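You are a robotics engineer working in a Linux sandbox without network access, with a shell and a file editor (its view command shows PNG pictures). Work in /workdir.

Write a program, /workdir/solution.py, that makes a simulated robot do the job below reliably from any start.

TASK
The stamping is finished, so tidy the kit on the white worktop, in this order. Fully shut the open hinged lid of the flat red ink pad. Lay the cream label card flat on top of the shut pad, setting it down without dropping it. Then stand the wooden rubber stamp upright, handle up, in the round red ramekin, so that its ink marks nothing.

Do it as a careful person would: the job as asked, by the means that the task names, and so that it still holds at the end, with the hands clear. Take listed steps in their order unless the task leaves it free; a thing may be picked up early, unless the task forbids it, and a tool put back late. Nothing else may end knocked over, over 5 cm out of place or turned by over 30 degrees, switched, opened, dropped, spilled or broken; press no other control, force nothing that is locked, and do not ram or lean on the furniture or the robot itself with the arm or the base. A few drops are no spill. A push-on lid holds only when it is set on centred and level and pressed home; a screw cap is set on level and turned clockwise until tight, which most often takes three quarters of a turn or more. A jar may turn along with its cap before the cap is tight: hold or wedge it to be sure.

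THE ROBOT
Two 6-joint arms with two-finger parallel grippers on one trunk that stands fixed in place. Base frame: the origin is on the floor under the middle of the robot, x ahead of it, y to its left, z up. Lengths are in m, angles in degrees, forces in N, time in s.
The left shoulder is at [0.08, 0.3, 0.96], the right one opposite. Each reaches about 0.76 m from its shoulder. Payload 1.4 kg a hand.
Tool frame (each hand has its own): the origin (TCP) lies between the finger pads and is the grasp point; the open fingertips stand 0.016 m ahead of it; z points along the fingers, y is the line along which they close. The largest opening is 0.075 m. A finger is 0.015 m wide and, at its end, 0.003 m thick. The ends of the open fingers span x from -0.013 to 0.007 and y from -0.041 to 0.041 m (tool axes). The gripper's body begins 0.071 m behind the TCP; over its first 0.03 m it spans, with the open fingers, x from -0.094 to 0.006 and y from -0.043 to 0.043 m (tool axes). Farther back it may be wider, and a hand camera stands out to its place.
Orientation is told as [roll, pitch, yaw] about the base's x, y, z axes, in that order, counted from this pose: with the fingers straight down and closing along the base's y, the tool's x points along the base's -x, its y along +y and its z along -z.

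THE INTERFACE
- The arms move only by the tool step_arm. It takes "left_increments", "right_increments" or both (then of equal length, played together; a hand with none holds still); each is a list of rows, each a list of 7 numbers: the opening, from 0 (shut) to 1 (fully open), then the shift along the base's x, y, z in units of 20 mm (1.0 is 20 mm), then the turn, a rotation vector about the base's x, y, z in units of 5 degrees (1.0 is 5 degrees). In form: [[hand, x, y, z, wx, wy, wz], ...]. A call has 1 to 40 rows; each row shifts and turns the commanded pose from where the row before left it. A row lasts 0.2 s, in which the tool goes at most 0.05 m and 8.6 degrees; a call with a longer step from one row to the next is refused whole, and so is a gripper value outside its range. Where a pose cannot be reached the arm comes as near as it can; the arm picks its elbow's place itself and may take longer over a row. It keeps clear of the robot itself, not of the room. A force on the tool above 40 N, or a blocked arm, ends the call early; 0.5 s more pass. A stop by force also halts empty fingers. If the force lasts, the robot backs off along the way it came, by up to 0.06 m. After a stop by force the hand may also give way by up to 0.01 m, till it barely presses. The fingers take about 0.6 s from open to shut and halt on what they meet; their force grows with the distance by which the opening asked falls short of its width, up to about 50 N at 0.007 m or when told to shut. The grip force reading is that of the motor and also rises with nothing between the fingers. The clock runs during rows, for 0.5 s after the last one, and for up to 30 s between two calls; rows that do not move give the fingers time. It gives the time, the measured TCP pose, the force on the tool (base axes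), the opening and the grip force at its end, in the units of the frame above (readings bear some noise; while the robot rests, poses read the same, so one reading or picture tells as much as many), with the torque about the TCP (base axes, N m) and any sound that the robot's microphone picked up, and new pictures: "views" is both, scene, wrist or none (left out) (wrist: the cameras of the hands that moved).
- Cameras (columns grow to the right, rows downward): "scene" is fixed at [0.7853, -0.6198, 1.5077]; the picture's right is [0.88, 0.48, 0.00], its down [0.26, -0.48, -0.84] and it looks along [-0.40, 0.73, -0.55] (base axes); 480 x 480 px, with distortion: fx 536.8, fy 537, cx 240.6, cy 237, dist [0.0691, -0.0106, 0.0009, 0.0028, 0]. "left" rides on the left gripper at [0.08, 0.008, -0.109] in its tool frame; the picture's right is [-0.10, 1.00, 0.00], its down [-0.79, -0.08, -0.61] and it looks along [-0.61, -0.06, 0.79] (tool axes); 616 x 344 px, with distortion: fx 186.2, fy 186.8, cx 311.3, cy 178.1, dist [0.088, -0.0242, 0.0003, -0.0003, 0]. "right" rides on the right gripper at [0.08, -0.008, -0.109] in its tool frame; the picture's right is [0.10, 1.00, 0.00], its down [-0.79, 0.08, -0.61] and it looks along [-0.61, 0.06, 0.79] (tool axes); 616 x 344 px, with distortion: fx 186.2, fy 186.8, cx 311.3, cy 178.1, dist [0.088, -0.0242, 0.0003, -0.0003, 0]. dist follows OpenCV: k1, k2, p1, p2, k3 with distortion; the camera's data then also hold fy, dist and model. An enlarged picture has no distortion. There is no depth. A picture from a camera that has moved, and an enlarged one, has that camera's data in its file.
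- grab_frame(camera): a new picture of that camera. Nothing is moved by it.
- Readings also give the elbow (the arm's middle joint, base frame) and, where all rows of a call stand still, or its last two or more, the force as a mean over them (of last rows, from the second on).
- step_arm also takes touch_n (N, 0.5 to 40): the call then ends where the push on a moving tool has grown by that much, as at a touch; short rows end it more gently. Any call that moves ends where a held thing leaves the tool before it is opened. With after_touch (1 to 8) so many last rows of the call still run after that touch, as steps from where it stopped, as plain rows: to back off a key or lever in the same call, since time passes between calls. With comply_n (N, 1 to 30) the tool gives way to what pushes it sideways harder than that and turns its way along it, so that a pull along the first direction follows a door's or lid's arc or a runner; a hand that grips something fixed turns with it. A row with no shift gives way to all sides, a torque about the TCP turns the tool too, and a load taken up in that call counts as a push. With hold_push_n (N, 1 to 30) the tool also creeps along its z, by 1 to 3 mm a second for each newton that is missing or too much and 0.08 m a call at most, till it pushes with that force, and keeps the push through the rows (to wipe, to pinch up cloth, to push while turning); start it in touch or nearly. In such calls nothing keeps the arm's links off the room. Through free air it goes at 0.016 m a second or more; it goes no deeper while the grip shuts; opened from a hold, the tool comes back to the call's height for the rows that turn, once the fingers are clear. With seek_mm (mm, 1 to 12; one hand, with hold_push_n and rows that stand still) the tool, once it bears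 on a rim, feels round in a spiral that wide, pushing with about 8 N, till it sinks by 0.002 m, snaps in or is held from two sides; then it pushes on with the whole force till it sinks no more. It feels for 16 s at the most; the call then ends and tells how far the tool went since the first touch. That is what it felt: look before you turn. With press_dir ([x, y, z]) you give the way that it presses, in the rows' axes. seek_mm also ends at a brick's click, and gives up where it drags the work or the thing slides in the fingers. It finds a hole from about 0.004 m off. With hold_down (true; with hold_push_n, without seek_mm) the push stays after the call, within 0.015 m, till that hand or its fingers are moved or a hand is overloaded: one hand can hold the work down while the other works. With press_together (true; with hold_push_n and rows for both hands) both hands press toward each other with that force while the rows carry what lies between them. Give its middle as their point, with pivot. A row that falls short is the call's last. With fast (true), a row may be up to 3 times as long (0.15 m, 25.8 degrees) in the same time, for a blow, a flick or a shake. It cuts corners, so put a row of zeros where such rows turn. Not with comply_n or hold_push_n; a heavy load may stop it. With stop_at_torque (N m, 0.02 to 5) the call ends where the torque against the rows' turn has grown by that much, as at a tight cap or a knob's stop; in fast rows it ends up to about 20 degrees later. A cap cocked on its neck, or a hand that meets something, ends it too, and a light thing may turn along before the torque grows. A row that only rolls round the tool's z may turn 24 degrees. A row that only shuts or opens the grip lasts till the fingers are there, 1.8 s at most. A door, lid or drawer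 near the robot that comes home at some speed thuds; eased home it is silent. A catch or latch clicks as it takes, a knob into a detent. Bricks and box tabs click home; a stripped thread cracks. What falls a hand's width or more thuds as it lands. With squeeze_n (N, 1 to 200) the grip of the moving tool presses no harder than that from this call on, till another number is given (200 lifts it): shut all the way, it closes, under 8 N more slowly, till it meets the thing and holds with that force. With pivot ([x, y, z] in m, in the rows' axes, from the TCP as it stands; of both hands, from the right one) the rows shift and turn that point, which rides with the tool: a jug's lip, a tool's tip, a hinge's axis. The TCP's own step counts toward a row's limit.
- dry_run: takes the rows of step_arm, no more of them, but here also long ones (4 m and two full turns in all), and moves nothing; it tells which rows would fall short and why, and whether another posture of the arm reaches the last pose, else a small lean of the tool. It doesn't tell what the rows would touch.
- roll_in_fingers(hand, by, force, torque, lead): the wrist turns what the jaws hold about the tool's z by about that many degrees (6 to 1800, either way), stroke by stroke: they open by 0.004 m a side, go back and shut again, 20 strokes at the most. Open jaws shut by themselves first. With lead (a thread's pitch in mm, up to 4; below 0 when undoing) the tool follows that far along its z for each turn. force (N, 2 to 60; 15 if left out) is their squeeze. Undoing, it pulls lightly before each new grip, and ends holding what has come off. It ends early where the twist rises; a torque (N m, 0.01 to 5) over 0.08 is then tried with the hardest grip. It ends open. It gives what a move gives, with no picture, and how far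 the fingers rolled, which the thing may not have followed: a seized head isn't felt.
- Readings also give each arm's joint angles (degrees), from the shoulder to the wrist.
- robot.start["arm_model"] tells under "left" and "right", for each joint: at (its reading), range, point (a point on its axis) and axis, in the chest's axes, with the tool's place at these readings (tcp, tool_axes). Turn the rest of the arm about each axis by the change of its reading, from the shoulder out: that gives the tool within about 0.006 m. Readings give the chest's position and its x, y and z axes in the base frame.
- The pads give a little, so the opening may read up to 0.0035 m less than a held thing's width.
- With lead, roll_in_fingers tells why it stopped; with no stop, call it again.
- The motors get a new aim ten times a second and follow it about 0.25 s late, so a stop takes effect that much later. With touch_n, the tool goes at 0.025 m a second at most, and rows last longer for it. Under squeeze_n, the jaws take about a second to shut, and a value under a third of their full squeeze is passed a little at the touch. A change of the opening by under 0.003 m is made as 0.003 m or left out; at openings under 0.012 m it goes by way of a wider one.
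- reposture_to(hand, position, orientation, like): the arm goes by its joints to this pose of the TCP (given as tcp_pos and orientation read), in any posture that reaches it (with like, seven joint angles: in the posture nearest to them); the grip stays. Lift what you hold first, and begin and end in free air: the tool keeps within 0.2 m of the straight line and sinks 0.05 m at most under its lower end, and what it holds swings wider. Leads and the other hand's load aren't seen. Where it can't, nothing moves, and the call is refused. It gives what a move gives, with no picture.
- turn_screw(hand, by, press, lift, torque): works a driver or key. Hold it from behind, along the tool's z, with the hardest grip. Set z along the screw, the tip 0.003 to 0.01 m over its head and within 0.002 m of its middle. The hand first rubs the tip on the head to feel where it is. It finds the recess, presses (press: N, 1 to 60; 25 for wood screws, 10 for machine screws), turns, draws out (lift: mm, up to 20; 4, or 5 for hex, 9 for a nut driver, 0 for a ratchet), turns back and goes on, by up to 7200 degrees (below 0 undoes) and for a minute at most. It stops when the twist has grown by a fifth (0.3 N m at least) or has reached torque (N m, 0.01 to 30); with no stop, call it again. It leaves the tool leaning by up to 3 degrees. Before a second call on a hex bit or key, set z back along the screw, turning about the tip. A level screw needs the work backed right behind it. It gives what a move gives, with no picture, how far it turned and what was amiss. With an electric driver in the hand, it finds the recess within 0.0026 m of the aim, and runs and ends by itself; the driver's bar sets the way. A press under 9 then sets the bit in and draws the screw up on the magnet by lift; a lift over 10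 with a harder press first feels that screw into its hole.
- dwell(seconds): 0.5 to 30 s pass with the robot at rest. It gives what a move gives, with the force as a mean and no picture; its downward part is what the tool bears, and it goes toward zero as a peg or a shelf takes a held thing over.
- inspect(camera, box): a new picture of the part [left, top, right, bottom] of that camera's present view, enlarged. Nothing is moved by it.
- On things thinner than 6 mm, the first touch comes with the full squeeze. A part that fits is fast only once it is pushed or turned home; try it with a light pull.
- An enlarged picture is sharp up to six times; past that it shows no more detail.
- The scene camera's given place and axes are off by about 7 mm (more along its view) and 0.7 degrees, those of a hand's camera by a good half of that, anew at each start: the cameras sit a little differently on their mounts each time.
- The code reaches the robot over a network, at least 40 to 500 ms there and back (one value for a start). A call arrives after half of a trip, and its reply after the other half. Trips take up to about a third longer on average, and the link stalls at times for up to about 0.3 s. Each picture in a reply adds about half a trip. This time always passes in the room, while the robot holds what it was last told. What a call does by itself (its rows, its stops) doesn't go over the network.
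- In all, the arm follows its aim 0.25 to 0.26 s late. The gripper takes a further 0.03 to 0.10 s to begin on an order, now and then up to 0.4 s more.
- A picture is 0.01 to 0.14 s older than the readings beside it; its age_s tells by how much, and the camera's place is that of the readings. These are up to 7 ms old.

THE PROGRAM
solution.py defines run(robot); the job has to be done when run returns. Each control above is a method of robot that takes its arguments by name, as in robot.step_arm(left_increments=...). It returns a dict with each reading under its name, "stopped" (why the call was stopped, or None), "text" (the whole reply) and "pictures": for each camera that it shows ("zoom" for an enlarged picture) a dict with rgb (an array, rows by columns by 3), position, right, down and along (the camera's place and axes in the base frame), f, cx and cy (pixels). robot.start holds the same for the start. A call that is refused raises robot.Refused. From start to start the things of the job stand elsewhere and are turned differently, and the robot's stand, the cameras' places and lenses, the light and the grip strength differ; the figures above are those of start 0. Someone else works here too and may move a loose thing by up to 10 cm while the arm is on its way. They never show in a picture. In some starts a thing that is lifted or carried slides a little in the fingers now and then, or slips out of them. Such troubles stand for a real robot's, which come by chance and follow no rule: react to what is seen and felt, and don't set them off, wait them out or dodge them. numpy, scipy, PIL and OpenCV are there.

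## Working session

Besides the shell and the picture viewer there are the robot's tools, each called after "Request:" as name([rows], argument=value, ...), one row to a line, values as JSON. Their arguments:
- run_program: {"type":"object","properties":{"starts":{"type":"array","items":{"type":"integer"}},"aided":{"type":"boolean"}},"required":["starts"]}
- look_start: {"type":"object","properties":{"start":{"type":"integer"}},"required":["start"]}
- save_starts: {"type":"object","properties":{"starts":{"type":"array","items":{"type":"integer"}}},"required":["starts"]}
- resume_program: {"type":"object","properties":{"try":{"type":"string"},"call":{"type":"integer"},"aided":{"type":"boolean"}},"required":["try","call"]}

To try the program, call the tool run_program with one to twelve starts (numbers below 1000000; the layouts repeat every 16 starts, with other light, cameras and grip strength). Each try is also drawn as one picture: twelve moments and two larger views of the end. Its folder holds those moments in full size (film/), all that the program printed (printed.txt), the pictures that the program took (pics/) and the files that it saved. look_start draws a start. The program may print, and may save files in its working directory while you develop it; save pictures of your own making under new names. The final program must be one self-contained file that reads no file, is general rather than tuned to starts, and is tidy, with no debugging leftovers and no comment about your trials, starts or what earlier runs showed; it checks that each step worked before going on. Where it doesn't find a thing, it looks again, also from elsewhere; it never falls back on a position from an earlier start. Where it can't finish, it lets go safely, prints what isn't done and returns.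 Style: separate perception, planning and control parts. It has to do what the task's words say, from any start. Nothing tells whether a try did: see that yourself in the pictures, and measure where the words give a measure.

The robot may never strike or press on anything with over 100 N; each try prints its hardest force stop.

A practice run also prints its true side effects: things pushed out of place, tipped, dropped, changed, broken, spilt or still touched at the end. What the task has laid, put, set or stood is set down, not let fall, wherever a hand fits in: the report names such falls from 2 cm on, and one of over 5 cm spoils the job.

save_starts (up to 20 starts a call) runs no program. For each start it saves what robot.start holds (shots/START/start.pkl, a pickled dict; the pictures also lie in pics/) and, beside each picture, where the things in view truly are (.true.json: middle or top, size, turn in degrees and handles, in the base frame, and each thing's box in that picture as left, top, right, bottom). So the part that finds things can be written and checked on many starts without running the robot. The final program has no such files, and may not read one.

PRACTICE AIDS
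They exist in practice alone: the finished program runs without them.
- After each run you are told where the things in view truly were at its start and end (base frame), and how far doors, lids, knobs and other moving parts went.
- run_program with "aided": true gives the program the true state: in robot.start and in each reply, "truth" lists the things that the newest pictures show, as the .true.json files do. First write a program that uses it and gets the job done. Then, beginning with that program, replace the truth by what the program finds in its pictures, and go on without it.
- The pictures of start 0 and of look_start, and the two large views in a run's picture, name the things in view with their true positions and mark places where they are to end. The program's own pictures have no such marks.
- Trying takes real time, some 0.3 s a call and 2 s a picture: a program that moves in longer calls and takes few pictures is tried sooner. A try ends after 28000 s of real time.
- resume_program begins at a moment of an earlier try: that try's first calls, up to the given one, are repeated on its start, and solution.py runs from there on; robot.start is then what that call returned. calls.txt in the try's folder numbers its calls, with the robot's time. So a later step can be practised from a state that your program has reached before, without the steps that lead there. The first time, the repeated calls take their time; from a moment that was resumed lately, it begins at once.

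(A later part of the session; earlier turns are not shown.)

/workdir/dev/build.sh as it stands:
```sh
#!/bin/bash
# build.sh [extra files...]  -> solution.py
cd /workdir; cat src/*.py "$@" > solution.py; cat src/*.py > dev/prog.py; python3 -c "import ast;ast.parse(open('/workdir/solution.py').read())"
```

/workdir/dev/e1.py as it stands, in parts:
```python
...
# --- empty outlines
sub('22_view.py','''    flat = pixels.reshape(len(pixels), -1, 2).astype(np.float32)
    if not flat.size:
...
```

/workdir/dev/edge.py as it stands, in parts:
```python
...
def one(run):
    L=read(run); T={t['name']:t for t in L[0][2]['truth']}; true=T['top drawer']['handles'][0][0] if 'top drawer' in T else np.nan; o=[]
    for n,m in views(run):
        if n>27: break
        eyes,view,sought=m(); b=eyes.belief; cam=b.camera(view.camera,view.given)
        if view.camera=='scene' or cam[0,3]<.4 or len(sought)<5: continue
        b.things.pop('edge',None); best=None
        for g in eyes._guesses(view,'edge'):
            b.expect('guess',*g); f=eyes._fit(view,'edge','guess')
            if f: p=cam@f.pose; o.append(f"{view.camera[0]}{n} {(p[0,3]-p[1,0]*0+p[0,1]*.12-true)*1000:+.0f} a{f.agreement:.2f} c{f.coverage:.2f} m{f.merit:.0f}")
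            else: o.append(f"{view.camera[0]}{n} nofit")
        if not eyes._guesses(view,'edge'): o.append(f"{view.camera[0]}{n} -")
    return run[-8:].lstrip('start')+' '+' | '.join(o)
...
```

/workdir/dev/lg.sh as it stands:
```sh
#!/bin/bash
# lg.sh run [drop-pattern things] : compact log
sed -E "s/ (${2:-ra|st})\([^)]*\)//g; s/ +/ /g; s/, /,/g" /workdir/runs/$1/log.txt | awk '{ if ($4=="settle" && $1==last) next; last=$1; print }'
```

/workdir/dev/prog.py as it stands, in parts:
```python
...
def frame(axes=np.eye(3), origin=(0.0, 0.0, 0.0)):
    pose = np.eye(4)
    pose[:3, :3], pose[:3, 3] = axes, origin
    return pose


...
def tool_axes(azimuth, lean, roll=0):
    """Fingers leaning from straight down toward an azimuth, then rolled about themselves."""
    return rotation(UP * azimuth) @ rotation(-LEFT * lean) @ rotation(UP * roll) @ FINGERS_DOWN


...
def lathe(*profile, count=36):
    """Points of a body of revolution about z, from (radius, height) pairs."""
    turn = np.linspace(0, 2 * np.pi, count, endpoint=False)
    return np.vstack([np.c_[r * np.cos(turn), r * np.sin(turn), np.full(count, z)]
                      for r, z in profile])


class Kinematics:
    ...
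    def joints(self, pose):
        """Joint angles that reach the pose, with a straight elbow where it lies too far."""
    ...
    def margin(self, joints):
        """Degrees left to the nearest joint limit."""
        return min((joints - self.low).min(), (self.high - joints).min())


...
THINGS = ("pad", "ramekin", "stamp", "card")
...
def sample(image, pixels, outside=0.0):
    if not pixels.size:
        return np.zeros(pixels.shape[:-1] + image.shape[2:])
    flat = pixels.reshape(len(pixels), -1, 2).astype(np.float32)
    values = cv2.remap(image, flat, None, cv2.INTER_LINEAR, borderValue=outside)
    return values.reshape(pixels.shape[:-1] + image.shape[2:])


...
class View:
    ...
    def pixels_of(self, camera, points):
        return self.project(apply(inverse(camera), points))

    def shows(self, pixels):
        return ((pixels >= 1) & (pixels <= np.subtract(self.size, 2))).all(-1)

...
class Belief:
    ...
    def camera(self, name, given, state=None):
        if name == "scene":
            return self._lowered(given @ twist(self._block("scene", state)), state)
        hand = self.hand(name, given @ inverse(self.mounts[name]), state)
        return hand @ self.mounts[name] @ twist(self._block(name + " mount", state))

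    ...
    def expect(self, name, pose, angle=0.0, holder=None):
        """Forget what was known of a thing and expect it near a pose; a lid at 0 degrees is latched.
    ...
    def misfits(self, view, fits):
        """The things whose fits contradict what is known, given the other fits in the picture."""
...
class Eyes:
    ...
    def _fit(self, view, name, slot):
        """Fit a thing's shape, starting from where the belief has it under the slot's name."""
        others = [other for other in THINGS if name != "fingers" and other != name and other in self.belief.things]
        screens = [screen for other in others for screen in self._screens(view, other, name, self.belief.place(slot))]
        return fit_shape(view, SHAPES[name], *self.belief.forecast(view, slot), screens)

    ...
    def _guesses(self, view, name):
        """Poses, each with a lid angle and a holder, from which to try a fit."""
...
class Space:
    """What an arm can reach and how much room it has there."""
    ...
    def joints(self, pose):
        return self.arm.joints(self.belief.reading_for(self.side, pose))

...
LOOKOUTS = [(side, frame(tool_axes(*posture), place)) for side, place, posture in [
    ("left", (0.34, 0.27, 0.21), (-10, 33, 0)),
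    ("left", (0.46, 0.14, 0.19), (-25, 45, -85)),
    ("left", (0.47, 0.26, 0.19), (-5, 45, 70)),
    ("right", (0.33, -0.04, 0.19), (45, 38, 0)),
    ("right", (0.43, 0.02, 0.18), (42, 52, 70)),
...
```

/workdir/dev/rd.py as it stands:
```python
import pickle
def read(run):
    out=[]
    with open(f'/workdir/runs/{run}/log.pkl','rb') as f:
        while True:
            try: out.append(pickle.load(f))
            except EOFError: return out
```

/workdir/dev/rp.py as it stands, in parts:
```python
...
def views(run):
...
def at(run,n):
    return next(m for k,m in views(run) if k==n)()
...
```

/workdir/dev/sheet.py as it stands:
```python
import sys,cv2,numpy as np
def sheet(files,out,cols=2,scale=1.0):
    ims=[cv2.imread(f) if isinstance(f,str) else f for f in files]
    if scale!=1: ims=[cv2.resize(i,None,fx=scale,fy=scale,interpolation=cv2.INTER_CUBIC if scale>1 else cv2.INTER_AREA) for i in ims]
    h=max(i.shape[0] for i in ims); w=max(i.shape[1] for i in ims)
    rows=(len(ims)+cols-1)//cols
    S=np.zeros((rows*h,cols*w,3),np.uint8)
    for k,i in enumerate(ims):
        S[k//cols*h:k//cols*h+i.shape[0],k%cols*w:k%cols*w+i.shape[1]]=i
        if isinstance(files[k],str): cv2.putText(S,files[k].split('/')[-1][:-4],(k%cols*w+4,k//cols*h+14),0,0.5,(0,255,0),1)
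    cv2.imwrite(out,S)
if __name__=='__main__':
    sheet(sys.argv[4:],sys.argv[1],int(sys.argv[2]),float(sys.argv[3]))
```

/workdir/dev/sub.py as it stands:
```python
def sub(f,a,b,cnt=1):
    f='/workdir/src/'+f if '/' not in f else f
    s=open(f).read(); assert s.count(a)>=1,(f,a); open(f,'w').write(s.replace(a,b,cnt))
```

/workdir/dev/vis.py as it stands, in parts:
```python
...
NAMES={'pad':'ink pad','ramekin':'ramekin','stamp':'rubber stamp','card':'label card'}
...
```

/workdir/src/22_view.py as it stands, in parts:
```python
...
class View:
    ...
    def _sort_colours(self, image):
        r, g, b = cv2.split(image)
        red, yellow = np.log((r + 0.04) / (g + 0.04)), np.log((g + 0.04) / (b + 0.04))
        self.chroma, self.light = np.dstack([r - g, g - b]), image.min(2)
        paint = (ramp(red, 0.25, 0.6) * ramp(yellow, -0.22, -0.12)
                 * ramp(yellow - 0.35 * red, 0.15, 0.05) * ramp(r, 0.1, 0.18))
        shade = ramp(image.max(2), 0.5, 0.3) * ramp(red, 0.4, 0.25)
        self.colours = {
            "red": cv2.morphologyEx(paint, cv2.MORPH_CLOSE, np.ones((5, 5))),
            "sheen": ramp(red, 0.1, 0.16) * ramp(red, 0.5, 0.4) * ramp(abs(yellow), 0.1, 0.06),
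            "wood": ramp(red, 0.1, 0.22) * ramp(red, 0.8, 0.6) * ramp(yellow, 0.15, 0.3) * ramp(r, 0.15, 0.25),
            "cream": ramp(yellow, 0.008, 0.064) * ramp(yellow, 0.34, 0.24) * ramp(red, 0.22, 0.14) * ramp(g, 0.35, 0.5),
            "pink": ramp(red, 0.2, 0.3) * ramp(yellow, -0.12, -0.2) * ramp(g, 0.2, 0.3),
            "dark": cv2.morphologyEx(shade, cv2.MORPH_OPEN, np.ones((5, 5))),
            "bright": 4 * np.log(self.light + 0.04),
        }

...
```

```bash
cd /workdir/dev; export OMP_NUM_THREADS=1 OPENBLAS_NUM_THREADS=1
python3 - <<'E'
from sub import sub
sub('22_view.py','"bright": 4 * np.log(self.light + 0.04),','"bright": 4 * np.log(np.minimum(self.light, 0.95) + 0.04),')
E
./build.sh; sed -i "s/if view.camera=='scene' or cam/if cam/" edge.py; python3 edge.py 019 022 024;  python3 sheet.py /tmp/s.png 2 0.8 ../runs/019_start215/v013.jpg ../runs/019_start219/v013.jpg ../runs/024_start229/v009.jpg ../runs/024_start230/v009.jpg
```

```text
208 s7 -6 a0.99 c0.95 m80 | l13 -6 a1.00 c0.49 m71
209 l13 +2 a1.00 c0.54 m76 | r22 +2 a0.99 c0.68 m76
210 l11 +4 a1.00 c0.35 m49 | r18 +0 a1.00 c0.56 m65
211 s7 -0 a1.00 c1.00 m78 | l13 +2 a0.99 c0.47 m68
212 l13 +4 a1.00 c0.53 m76 | r20 +2 a0.99 c0.69 m77
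213 l13 -4 a0.99 c0.49 m69 | r20 -1 a1.00 c0.72 m77
215 l13 -23 a0.75 c0.16 m14 | r21 -4 a0.99 c0.65 m74
216 s5 -1 a0.99 c0.99 m66 | l11 +5 a1.00 c0.37 m57
217 l13 +3 a1.00 c0.49 m62 | r20 +3 a1.00 c0.74 m79
218 l13 -1 a0.96 c0.47 m63 | r20 -7 a0.99 c0.65 m73
219 s7 -10 a1.00 c0.93 m69 | l13 -22 a0.84 c0.18 m18
2_start2 s7 +9 a0.95 c0.95 m49 | l13 +4 a1.00 c0.33 m47
220 l15 +7 a0.97 c0.55 m74 | r22 -4 a1.00 c0.67 m79
223 l15 +1 a1.00 c0.48 m71 | r22 -5 a1.00 c0.65 m76
224 l15 -2 a1.00 c0.52 m75 | r22 -5 a0.99 c0.71 m77
225 l15 +5 a1.00 c0.49 m73 | r22 +1 a0.99 c0.66 m75 | l25 -
2_start9 s9 -5 a1.00 c0.99 m69 | l15 +2 a1.00 c0.48 m61
226 s7 +3 a1.00 c0.98 m87 | l13 +5 a0.98 c0.32 m43
227 l15 +0 a1.00 c0.51 m74 | r22 +6 a0.99 c0.71 m78
228 l15 +4 a1.00 c0.49 m72 | r22 +2 a1.00 c0.70 m80 | l25 -
229 l15 +0 a0.99 c0.46 m67 | r22 -1 a1.00 c0.66 m76 | l25 -
230 l15 -1 a0.99 c0.49 m70 | r22 +6 a0.99 c0.71 m80
232 s7 +2 a1.00 c1.00 m63 | l13 +3 a1.00 c0.40 m61
233 s9 -19 a0.94 c0.92 m43 | l15 +4 a0.96 c0.43 m50 | r22 +4 a1.00 c0.69 m80
234 s9 +16 a0.97 c0.97 m87 | l15 -1 a1.00 c0.52 m74
235 s9 +95 a0.28 c0.27 m1 | l15 -3 a0.98 c0.44 m61 | r22 -2 a1.00 c0.58 m68
236 s9 +19 a0.92 c0.92 m74 | l15 +11 a1.00 c0.52 m76
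237 s7 -7 a1.00 c1.00 m89 | l13 -2 a1.00 c0.37 m58
238 s9 -2 a1.00 c1.00 m97 | l15 -4 a1.00 c0.50 m71
```

View /tmp/s.png

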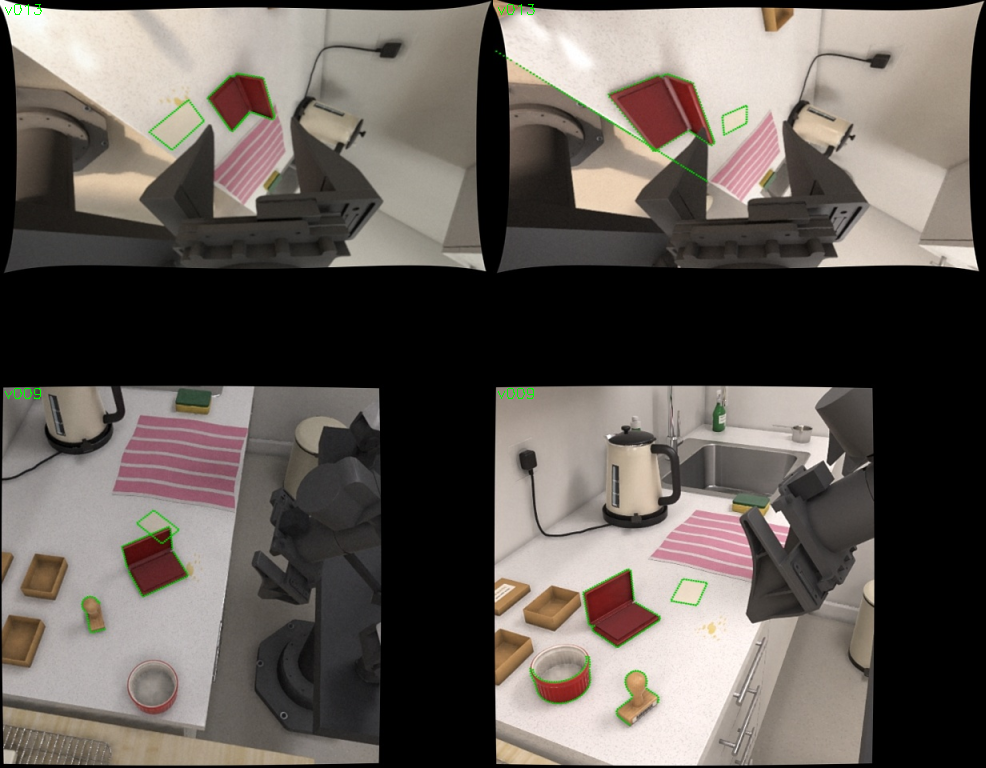

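```bash
cd /workdir/dev; export OMP_NUM_THREADS=1 OPENBLAS_NUM_THREADS=1
python3 - <<'E'
from sub import sub
sub('22_view.py','"bright": 4 * np.log(np.minimum(self.light, 0.95) + 0.04),','"bright": 4 * np.log((np.minimum(self.light, 0.95) + 0.04) * (self.light + 0.04) / (image.max(2) + 0.04)),')
E
./build.sh; python3 edge.py 014 018 019 020 024 | awk '{ok=1; for(i=1;i<=NF;i++) if ($i ~ /^a0\.[0-8]/ || $i ~ /^c0\.[0-2]/ || $i=="nofit" || ($i=="-" && $(i-1)!~/l2[0-9]/)) ok=0; if(!ok) print; else n++} END{print n" clean"}'
```

```text
235 s9 +95 a0.31 c0.30 m2 | l15 -3 a0.98 c0.45 m62 | r22 -2 a1.00 c0.58 m69
46 clean
```

```bash
cd /workdir/dev; export OMP_NUM_THREADS=1 OPENBLAS_NUM_THREADS=1
python3 edge.py 019_start215 019_start219 024_start233 024_start236 024_start234; cat > /tmp/e.py <<'E'
import sys; sys.path.insert(0,'/workdir/dev')
from rp import *
eyes,view,_=at('024_start229',13); b=eyes.belief
for side,pose in LOOKOUTS+[('left',frame(tool_axes(-5,45,70),(.52,.26,.19))),('left',frame(tool_axes(5,45,80),(.51,.26,.19)))]:
    sp=Space(b,side); q=sp.joints(pose); print(side,(pose@b.mounts[side])[:3,3].round(3),round(b.arms[side].margin(q)),q.round())
E
python3 /tmp/e.py; dev/lg.sh 2>/dev/null; cd ..; dev/lg.sh 024_start227 'ra|st' | sed -n '/drag_card/,$p' | head -8 | cut -c1-150
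```

```text
215 l13 -3 a0.97 c0.47 m65 | r21 -4 a0.99 c0.65 m74
219 s7 -10 a1.00 c0.93 m69 | l13 -4 a0.98 c0.45 m60
233 s9 -19 a0.94 c0.92 m43 | l15 +4 a0.96 c0.43 m50 | r22 +4 a1.00 c0.69 m80
234 s9 +16 a0.97 c0.97 m87 | l15 -1 a1.00 c0.52 m74
236 s9 +18 a0.98 c0.98 m87 | l15 +11 a1.00 c0.52 m76
left [0.216 0.3   0.258] 14 [ -5. -11.  70.  87.  -2.  -5.]
left [0.424 0.245 0.268] 34 [-28.  -1.  80.  56.   2. -84.]
left [0.362 0.196 0.243] 42 [ 2. -2. 78. 60. -4. 64.]
right [ 0.245 -0.138  0.226] 30 [42.  1. 68. 72.  3. -1.]
right [ 0.41  -0.103  0.232] 53 [46. 10. 72. 47. -1. 65.]
left [0.391 0.242 0.179] 51 [-12.  10.  68.  51.  -2.  -4.]
left [0.412 0.196 0.243] 41 [ 2.  9. 66. 60. -4. 64.]
left [0.425 0.175 0.252] 35 [-1.  4. 73. 59.  5. 83.]
== drag_card 45
 v046 sc saw prs-- want moved E pa(492,115,-0,y108,t0) ca(749,518,0,y8,t0) lid0.0 e379
 v047 ri saw prs-- want moved E pa(492,115,0,y108,t0) ca(749,518,0,y8,t0) lid0.0 e379
card"],lambda: plan_card_drag(belief),
 lambda axes: touching(card_touch(belief) + UP * HOVER,axes),0)
 File "solution.py",line 1810,in approach
 posture = plan()
 File "solution.py",line 1979,in <lambda>
```

```bash
cd /workdir; grep "^  v" runs/024_start227/log.txt | sed -E 's/ (pa|ra|st)\([^)]*\)//g' | cut -c1-100 | head -26; cd runs/024_start227; python3 /workdir/dev/sheet.py /tmp/s.png 3 0.7 v009.jpg v010.jpg v011.jpg v013.jpg v015.jpg v017.jpg v020.jpg v022.jpg
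```

```text
  v009 sc saw -rs-- want prsce moved  E
  v010 le saw prsc- want prsce moved  E ca(747,510,0,y10,t0) lid90.8
  v011 ri saw pr--- want prsce moved  E ca(748,514,0,y10,t0) lid91.5
  v013 le saw prsc- want prsce moved  E ca(745,516,0,y9,t0) lid91.1
  v015 le saw p---e want prsce moved  E ca(746,516,0,y9,t0) lid91.2 e376
  v017 le saw -rs-- want prsce moved  E ca(747,518,0,y9,t0) lid91.3 e376
  v020 ri saw pr--- want prsce moved  E ca(747,518,0,y9,t0) lid91.5 e376
  v022 ri saw prs-e want prsce moved  E ca(749,519,0,y9,t0) lid91.6 e377
  v023 sc saw -rs-- want  moved  E ca(749,519,0,y9,t0) lid91.6 e377
  v024 le saw prsc- want  moved  E ca(745,516,0,y8,t0) lid91.4 e377
  v028 le saw pr--- want p moved  E ca(747,517,0,y8,t0) lid91.4 e378
  v030 le saw pr--- want p moved  E ca(747,517,0,y8,t0) lid91.5 e378
  v032 le saw pr--- want p moved  E ca(749,517,0,y8,t0) lid91.8 e378
  v035 le saw pr--- want p moved  E ca(749,518,0,y8,t0) lid3.5 e379
  v036 sc saw prs-- want  moved  E ca(749,518,0,y8,t0) lid3.5 e379
  v037 ri saw prs-- want  moved  E ca(749,517,0,y8,t0) lid3.5 e378
  v039 le saw pr--- want p moved  E ca(748,517,0,y8,t0) lid3.6 e378
  v041 le saw pr--- want p moved  E ca(749,518,0,y8,t0) lid3.6 e378
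  v045 le saw pr--- want p moved  E ca(749,518,0,y8,t0) lid-0.2 e379
  v046 sc saw prs-- want  moved  E ca(749,518,0,y8,t0) lid0.0 e379
  v047 ri saw prs-- want  moved  E ca(749,518,0,y8,t0) lid0.0 e379
  v052 sc saw -rs-- want prsce moved  E ca(748,518,0,y8,t0) lid0.0 e378
  v053 le saw prs-- want prsce moved  E ca(748,518,0,y8,t0) lid0.0 e379
  v054 ri saw prs-- want prsce moved  E ca(748,518,0,y8,t0) lid-0.0 e379
  v056 le saw prsc- want prsce moved  E ca(748,517,0,y8,t0) lid-0.0 e378
  v058 le saw p---e want prsce moved p E ca(748,516,0,y8,t0) lid-0.0 e378
```

View /tmp/s.png

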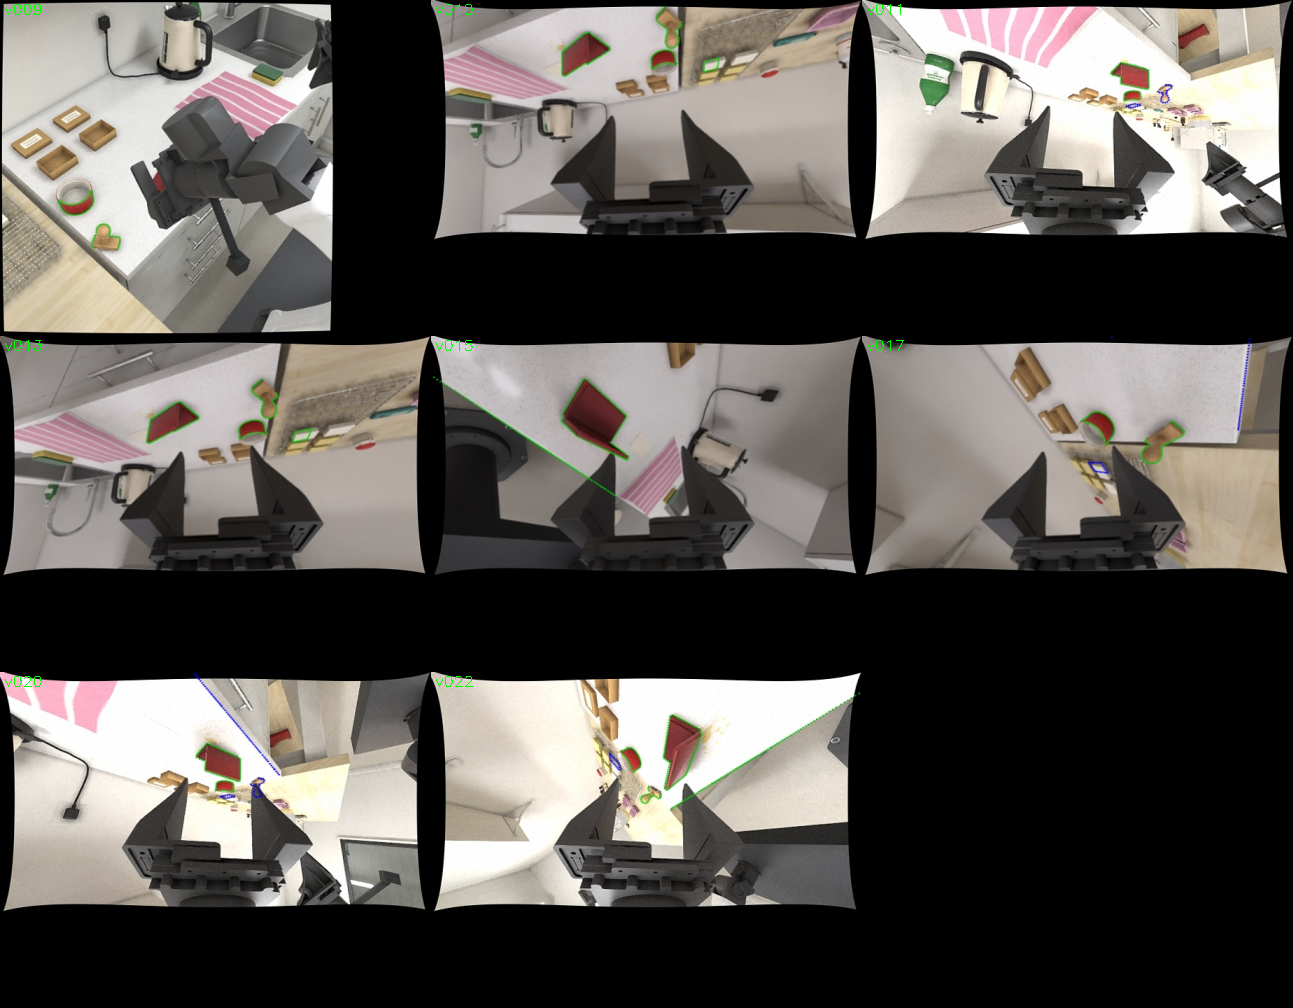

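```bash
cd /workdir/dev; export OMP_NUM_THREADS=1 OPENBLAS_NUM_THREADS=1; cat > alike.py <<'E'
# every acceptable candidate in every survey picture, searched from scratch, true or false, with its ground share
from rp import *
import glob,os,pickle,multiprocessing as mp
def one(run):
    L=read(run); T={t['name']:t for t in L[0][2]['truth']}; o=[]
    for k,kw,rep in L[1:40]:
        if k!='before': T={**{t['name']:t for t in rep.get('truth',[])},**T}
    for n,m in views(run):
        if n>27: break
        eyes,view,sought=m(); b=eyes.belief; cam=b.camera(view.camera,view.given)
        if len(sought)<5: continue
        b.things.clear(); other=np.max([view.colours[c] for c in('red','wood','cream','pink')],axis=0); ground=((other<.5)&(view.light>.5)).astype(np.float32)
        for name in THINGS:
            for g in eyes._guesses(view,name):
                b.expect('guess',*g); f=eyes._fit(view,name,'guess')
                if f and f.agreement>.78 and f.coverage>.5 and not b.misfits(view,{'guess':f}):
                    p=(cam@f.pose)[:3,3]; sh=[]
                    for r in (.06,.075):
                        px=view.pixels_of(cam,lathe((r,0),count=32)+p*(1,1,0)); px=px[view.shows(px)]
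                        sh+= [sample(ground,px).mean() if len(px) else 0, sample(np.maximum(view.colours['wood'],view.colours['cream']),px).mean() if len(px) else 0]
                    o.append((run,n,name,np.linalg.norm(p[:2]-T[NAMES[name]]['centre'][:2])<.035,p[:2].round(3),f.agreement,f.coverage,f.merit,*sh))
    return o
if __name__=='__main__':
    cv2.setNumThreads(1)
    runs=sorted(os.path.basename(d) for p in sys.argv[1:] for d in glob.glob(f'/workdir/runs/{p}*'))
    with mp.Pool(2) as P: R=sum(P.map(one,runs),[])
    pickle.dump(R,open('/tmp/alike.pkl','wb'))
    for name in THINGS:
        t=np.array([r[5:] for r in R if r[2]==name and r[3] and r[6]>.72]); print(name,len(t),'true: min/p2/p10',np.percentile(t,[0,2,10],axis=0)[:,[2,3,5]].round(2).tolist(),'max tan',t[:,[4,6]].max(0).round(2))
    for r in R:
        if not r[3]: print(r[0][2:],r[1],r[2],r[4],'a%.2f c%.2f m%.0f ground %.2f tan %.2f | %.2f %.2f'%r[5:])
E
time python3 alike.py 014 018 019 020 022 024 | tail -70
```

```text
4_start229 11 pad [0.563 0.559] a0.95 c0.56 m16 ground 0.67 tan 0.01 | 0.74 0.04
4_start229 11 pad [0.541 0.536] a0.86 c0.56 m13 ground 0.70 tan 0.01 | 0.76 0.01
4_start229 11 pad [0.562 0.22 ] a0.86 c0.74 m24 ground 0.57 tan 0.12 | 0.72 0.10
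4_start229 11 ramekin [0.528 0.496] a1.00 c1.00 m23 ground 0.77 tan 0.00 | 0.80 0.01
4_start229 11 ramekin [0.53  0.501] a1.00 c1.00 m22 ground 0.76 tan 0.00 | 0.79 0.01
4_start229 11 ramekin [0.533 0.504] a1.00 c0.96 m23 ground 0.75 tan 0.00 | 0.78 0.01
4_start229 11 ramekin [0.538 0.51 ] a1.00 c0.96 m23 ground 0.73 tan 0.00 | 0.78 0.00
4_start229 11 stamp [0.673 0.336] a0.94 c0.80 m14 ground 0.52 tan 0.11 | 0.57 0.13
4_start229 11 stamp [0.701 0.377] a1.00 c0.78 m14 ground 0.49 tan 0.18 | 0.66 0.21
4_start229 11 stamp [0.705 0.381] a1.00 c0.78 m14 ground 0.48 tan 0.21 | 0.67 0.20
4_start229 11 stamp [0.698 0.375] a0.82 c0.70 m9 ground 0.51 tan 0.16 | 0.65 0.20
4_start229 13 card [0.764 0.246] a0.92 c0.52 m10 ground 0.31 tan 0.66 | 0.42 0.54
4_start229 20 stamp [0.654 0.334] a1.00 c0.76 m16 ground 0.90 tan 0.11 | 0.70 0.11
4_start229 20 card [0.706 0.367] a0.92 c0.75 m10 ground 0.35 tan 0.44 | 0.37 0.43
4_start229 22 pad [0.482 0.454] a0.91 c0.53 m17 ground 0.50 tan 0.11 | 0.61 0.18
4_start229 22 stamp [0.665 0.356] a0.84 c0.84 m15 ground 0.69 tan 0.20 | 0.75 0.17
4_start229 22 card [0.708 0.517] a0.90 c0.60 m7 ground 0.12 tan 0.83 | 0.12 0.80
4_start230 11 pad [0.684 0.356] a0.90 c0.63 m16 ground 0.62 tan 0.04 | 0.71 0.11
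4_start230 11 ramekin [0.67  0.322] a1.00 c1.00 m21 ground 0.71 tan 0.04 | 0.77 0.03
4_start230 11 ramekin [0.68  0.333] a1.00 c1.00 m20 ground 0.69 tan 0.04 | 0.77 0.03
4_start230 11 card [ 0.577 -0.031] a1.00 c1.00 m30 ground 0.67 tan 0.35 | 0.93 0.11
4_start230 11 card [0.62  0.019] a0.94 c0.74 m15 ground 0.75 tan 0.27 | 0.83 0.18
4_start232 9 pad [0.6   0.384] a1.00 c0.97 m39 ground 0.56 tan 0.00 | 0.65 0.00
4_start232 9 pad [0.598 0.381] a1.00 c0.95 m38 ground 0.58 tan 0.00 | 0.66 0.00
4_start232 9 pad [0.478 0.564] a0.95 c0.59 m18 ground 0.23 tan 0.23 | 0.43 0.28
4_start232 9 ramekin [0.474 0.522] a1.00 c0.96 m25 ground 0.66 tan 0.07 | 0.67 0.13
4_start232 9 card [0.491 0.187] a0.90 c0.69 m15 ground 0.76 tan 0.23 | 0.75 0.25
4_start233 9 card [0.671 0.426] a0.85 c0.57 m12 ground 0.79 tan 0.30 | 0.68 0.36
4_start233 10 card [ 0.544 -0.062] a0.89 c0.89 m26 ground 0.76 tan 0.01 | 0.72 0.00
4_start233 10 card [0.728 0.588] a0.81 c0.61 m11 ground 0.00 tan 0.61 | 0.01 0.72
4_start233 10 card [0.732 0.482] a0.95 c0.72 m16 ground 0.00 tan 0.60 | 0.01 0.63
4_start233 10 card [ 0.544 -0.06 ] a0.97 c0.92 m31 ground 0.76 tan 0.02 | 0.72 0.00
4_start233 11 ramekin [0.478 0.357] a1.00 c0.77 m23 ground 0.61 tan 0.20 | 0.66 0.19
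4_start233 13 card [0.743 0.512] a0.90 c0.73 m16 ground 0.00 tan 0.57 | 0.00 0.57
4_start233 13 card [0.764 0.253] a1.00 c0.58 m11 ground 0.53 tan 0.44 | 0.53 0.35
4_start233 17 card [0.742 0.525] a0.81 c0.57 m9 ground 0.00 tan 0.59 | 0.05 0.52
4_start234 10 card [0.787 0.329] a0.85 c0.52 m8 ground 0.29 tan 0.66 | 0.70 0.30
4_start234 11 stamp [0.674 0.113] a0.79 c0.52 m7 ground 0.28 tan 0.30 | 0.32 0.24
4_start234 11 card [0.715 0.128] a1.00 c0.68 m13 ground 0.32 tan 0.47 | 0.38 0.33
4_start234 13 card [0.75  0.562] a0.91 c0.74 m17 ground 0.00 tan 0.73 | 0.00 0.67
4_start234 13 card [0.759 0.319] a1.00 c0.54 m13 ground 0.61 tan 0.31 | 0.73 0.19
4_start235 9 card [0.752 0.409] a1.00 c0.55 m23 ground 0.19 tan 0.76 | 0.23 0.64
4_start235 10 card [0.73  0.522] a0.89 c0.65 m14 ground 0.00 tan 0.90 | 0.00 0.87
4_start235 11 pad [0.636 0.279] a0.79 c0.53 m12 ground 0.45 tan 0.16 | 0.50 0.34
4_start235 11 stamp [0.45  0.314] a0.88 c0.81 m17 ground 0.47 tan 0.50 | 0.52 0.46
4_start235 13 card [0.754 0.52 ] a0.90 c0.72 m15 ground 0.00 tan 0.75 | 0.00 0.69
4_start235 20 card [0.444 0.432] a1.00 c0.53 m10 ground 0.13 tan 0.67 | 0.23 0.68
4_start235 22 stamp [0.423 0.314] a0.81 c0.79 m15 ground 0.59 tan 0.24 | 0.41 0.33
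4_start235 22 card [0.49 0.4 ] a1.00 c0.54 m13 ground 0.32 tan 0.67 | 0.36 0.65
4_start236 10 stamp [0.527 0.35 ] a1.00 c0.97 m34 ground 0.62 tan 0.27 | 0.57 0.36
4_start236 11 pad [0.65  0.232] a0.87 c0.56 m15 ground 0.48 tan 0.14 | 0.60 0.18
4_start236 11 pad [0.65  0.232] a0.91 c0.59 m17 ground 0.48 tan 0.14 | 0.60 0.18
4_start236 11 stamp [0.73  0.141] a1.00 c0.61 m11 ground 0.51 tan 0.53 | 0.67 0.35
4_start236 11 card [0.714 0.303] a0.93 c0.82 m12 ground 0.22 tan 0.48 | 0.18 0.57
4_start236 13 card [0.743 0.511] a0.95 c0.77 m18 ground 0.00 tan 0.66 | 0.00 0.62
4_start236 13 card [0.707 0.178] a0.87 c0.57 m10 ground 0.34 tan 0.37 | 0.43 0.38
4_start236 13 card [0.714 0.172] a0.85 c0.52 m8 ground 0.33 tan 0.42 | 0.43 0.37
4_start237 7 card [0.718 0.28 ] a0.88 c0.61 m32 ground 0.57 tan 0.40 | 0.47 0.47
4_start237 8 card [0.68  0.554] a0.86 c0.58 m13 ground 0.00 tan 0.65 | 0.07 0.65
4_start237 8 card [0.673 0.58 ] a0.78 c0.53 m11 ground 0.00 tan 0.67 | 0.00 0.64
4_start237 9 card [0.755 0.221] a0.91 c0.62 m8 ground 0.29 tan 0.64 | 0.61 0.44
4_start237 11 card [0.699 0.579] a0.87 c0.62 m15 ground 0.00 tan 0.69 | 0.00 0.65
4_start238 10 card [0.697 0.51 ] a0.84 c0.59 m11 ground 0.00 tan 0.60 | 0.09 0.71
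4_start238 11 ramekin [0.559 0.198] a1.00 c0.96 m25 ground 0.63 tan 0.16 | 0.76 0.18
4_start238 11 card [0.528 0.34 ] a1.00 c0.56 m10 ground 0.21 tan 0.78 | 0.24 0.76
4_start238 13 card [0.758 0.519] a0.90 c0.72 m15 ground 0.00 tan 0.64 | 0.00 0.60
4_start238 20 pad [0.629 0.239] a0.79 c0.54 m14 ground 0.61 tan 0.02 | 0.81 0.09
4_start238 20 stamp [0.504 0.34 ] a0.96 c0.85 m20 ground 0.67 tan 0.32 | 0.65 0.34
4_start238 20 card [0.503 0.405] a1.00 c0.59 m10 ground 0.18 tan 0.75 | 0.20 0.70
4_start238 20 card [0.504 0.406] a0.91 c0.59 m8 ground 0.18 tan 0.75 | 0.19 0.70
real	4m27.034s
user	8m28.871s
sys	0m2.182s
```

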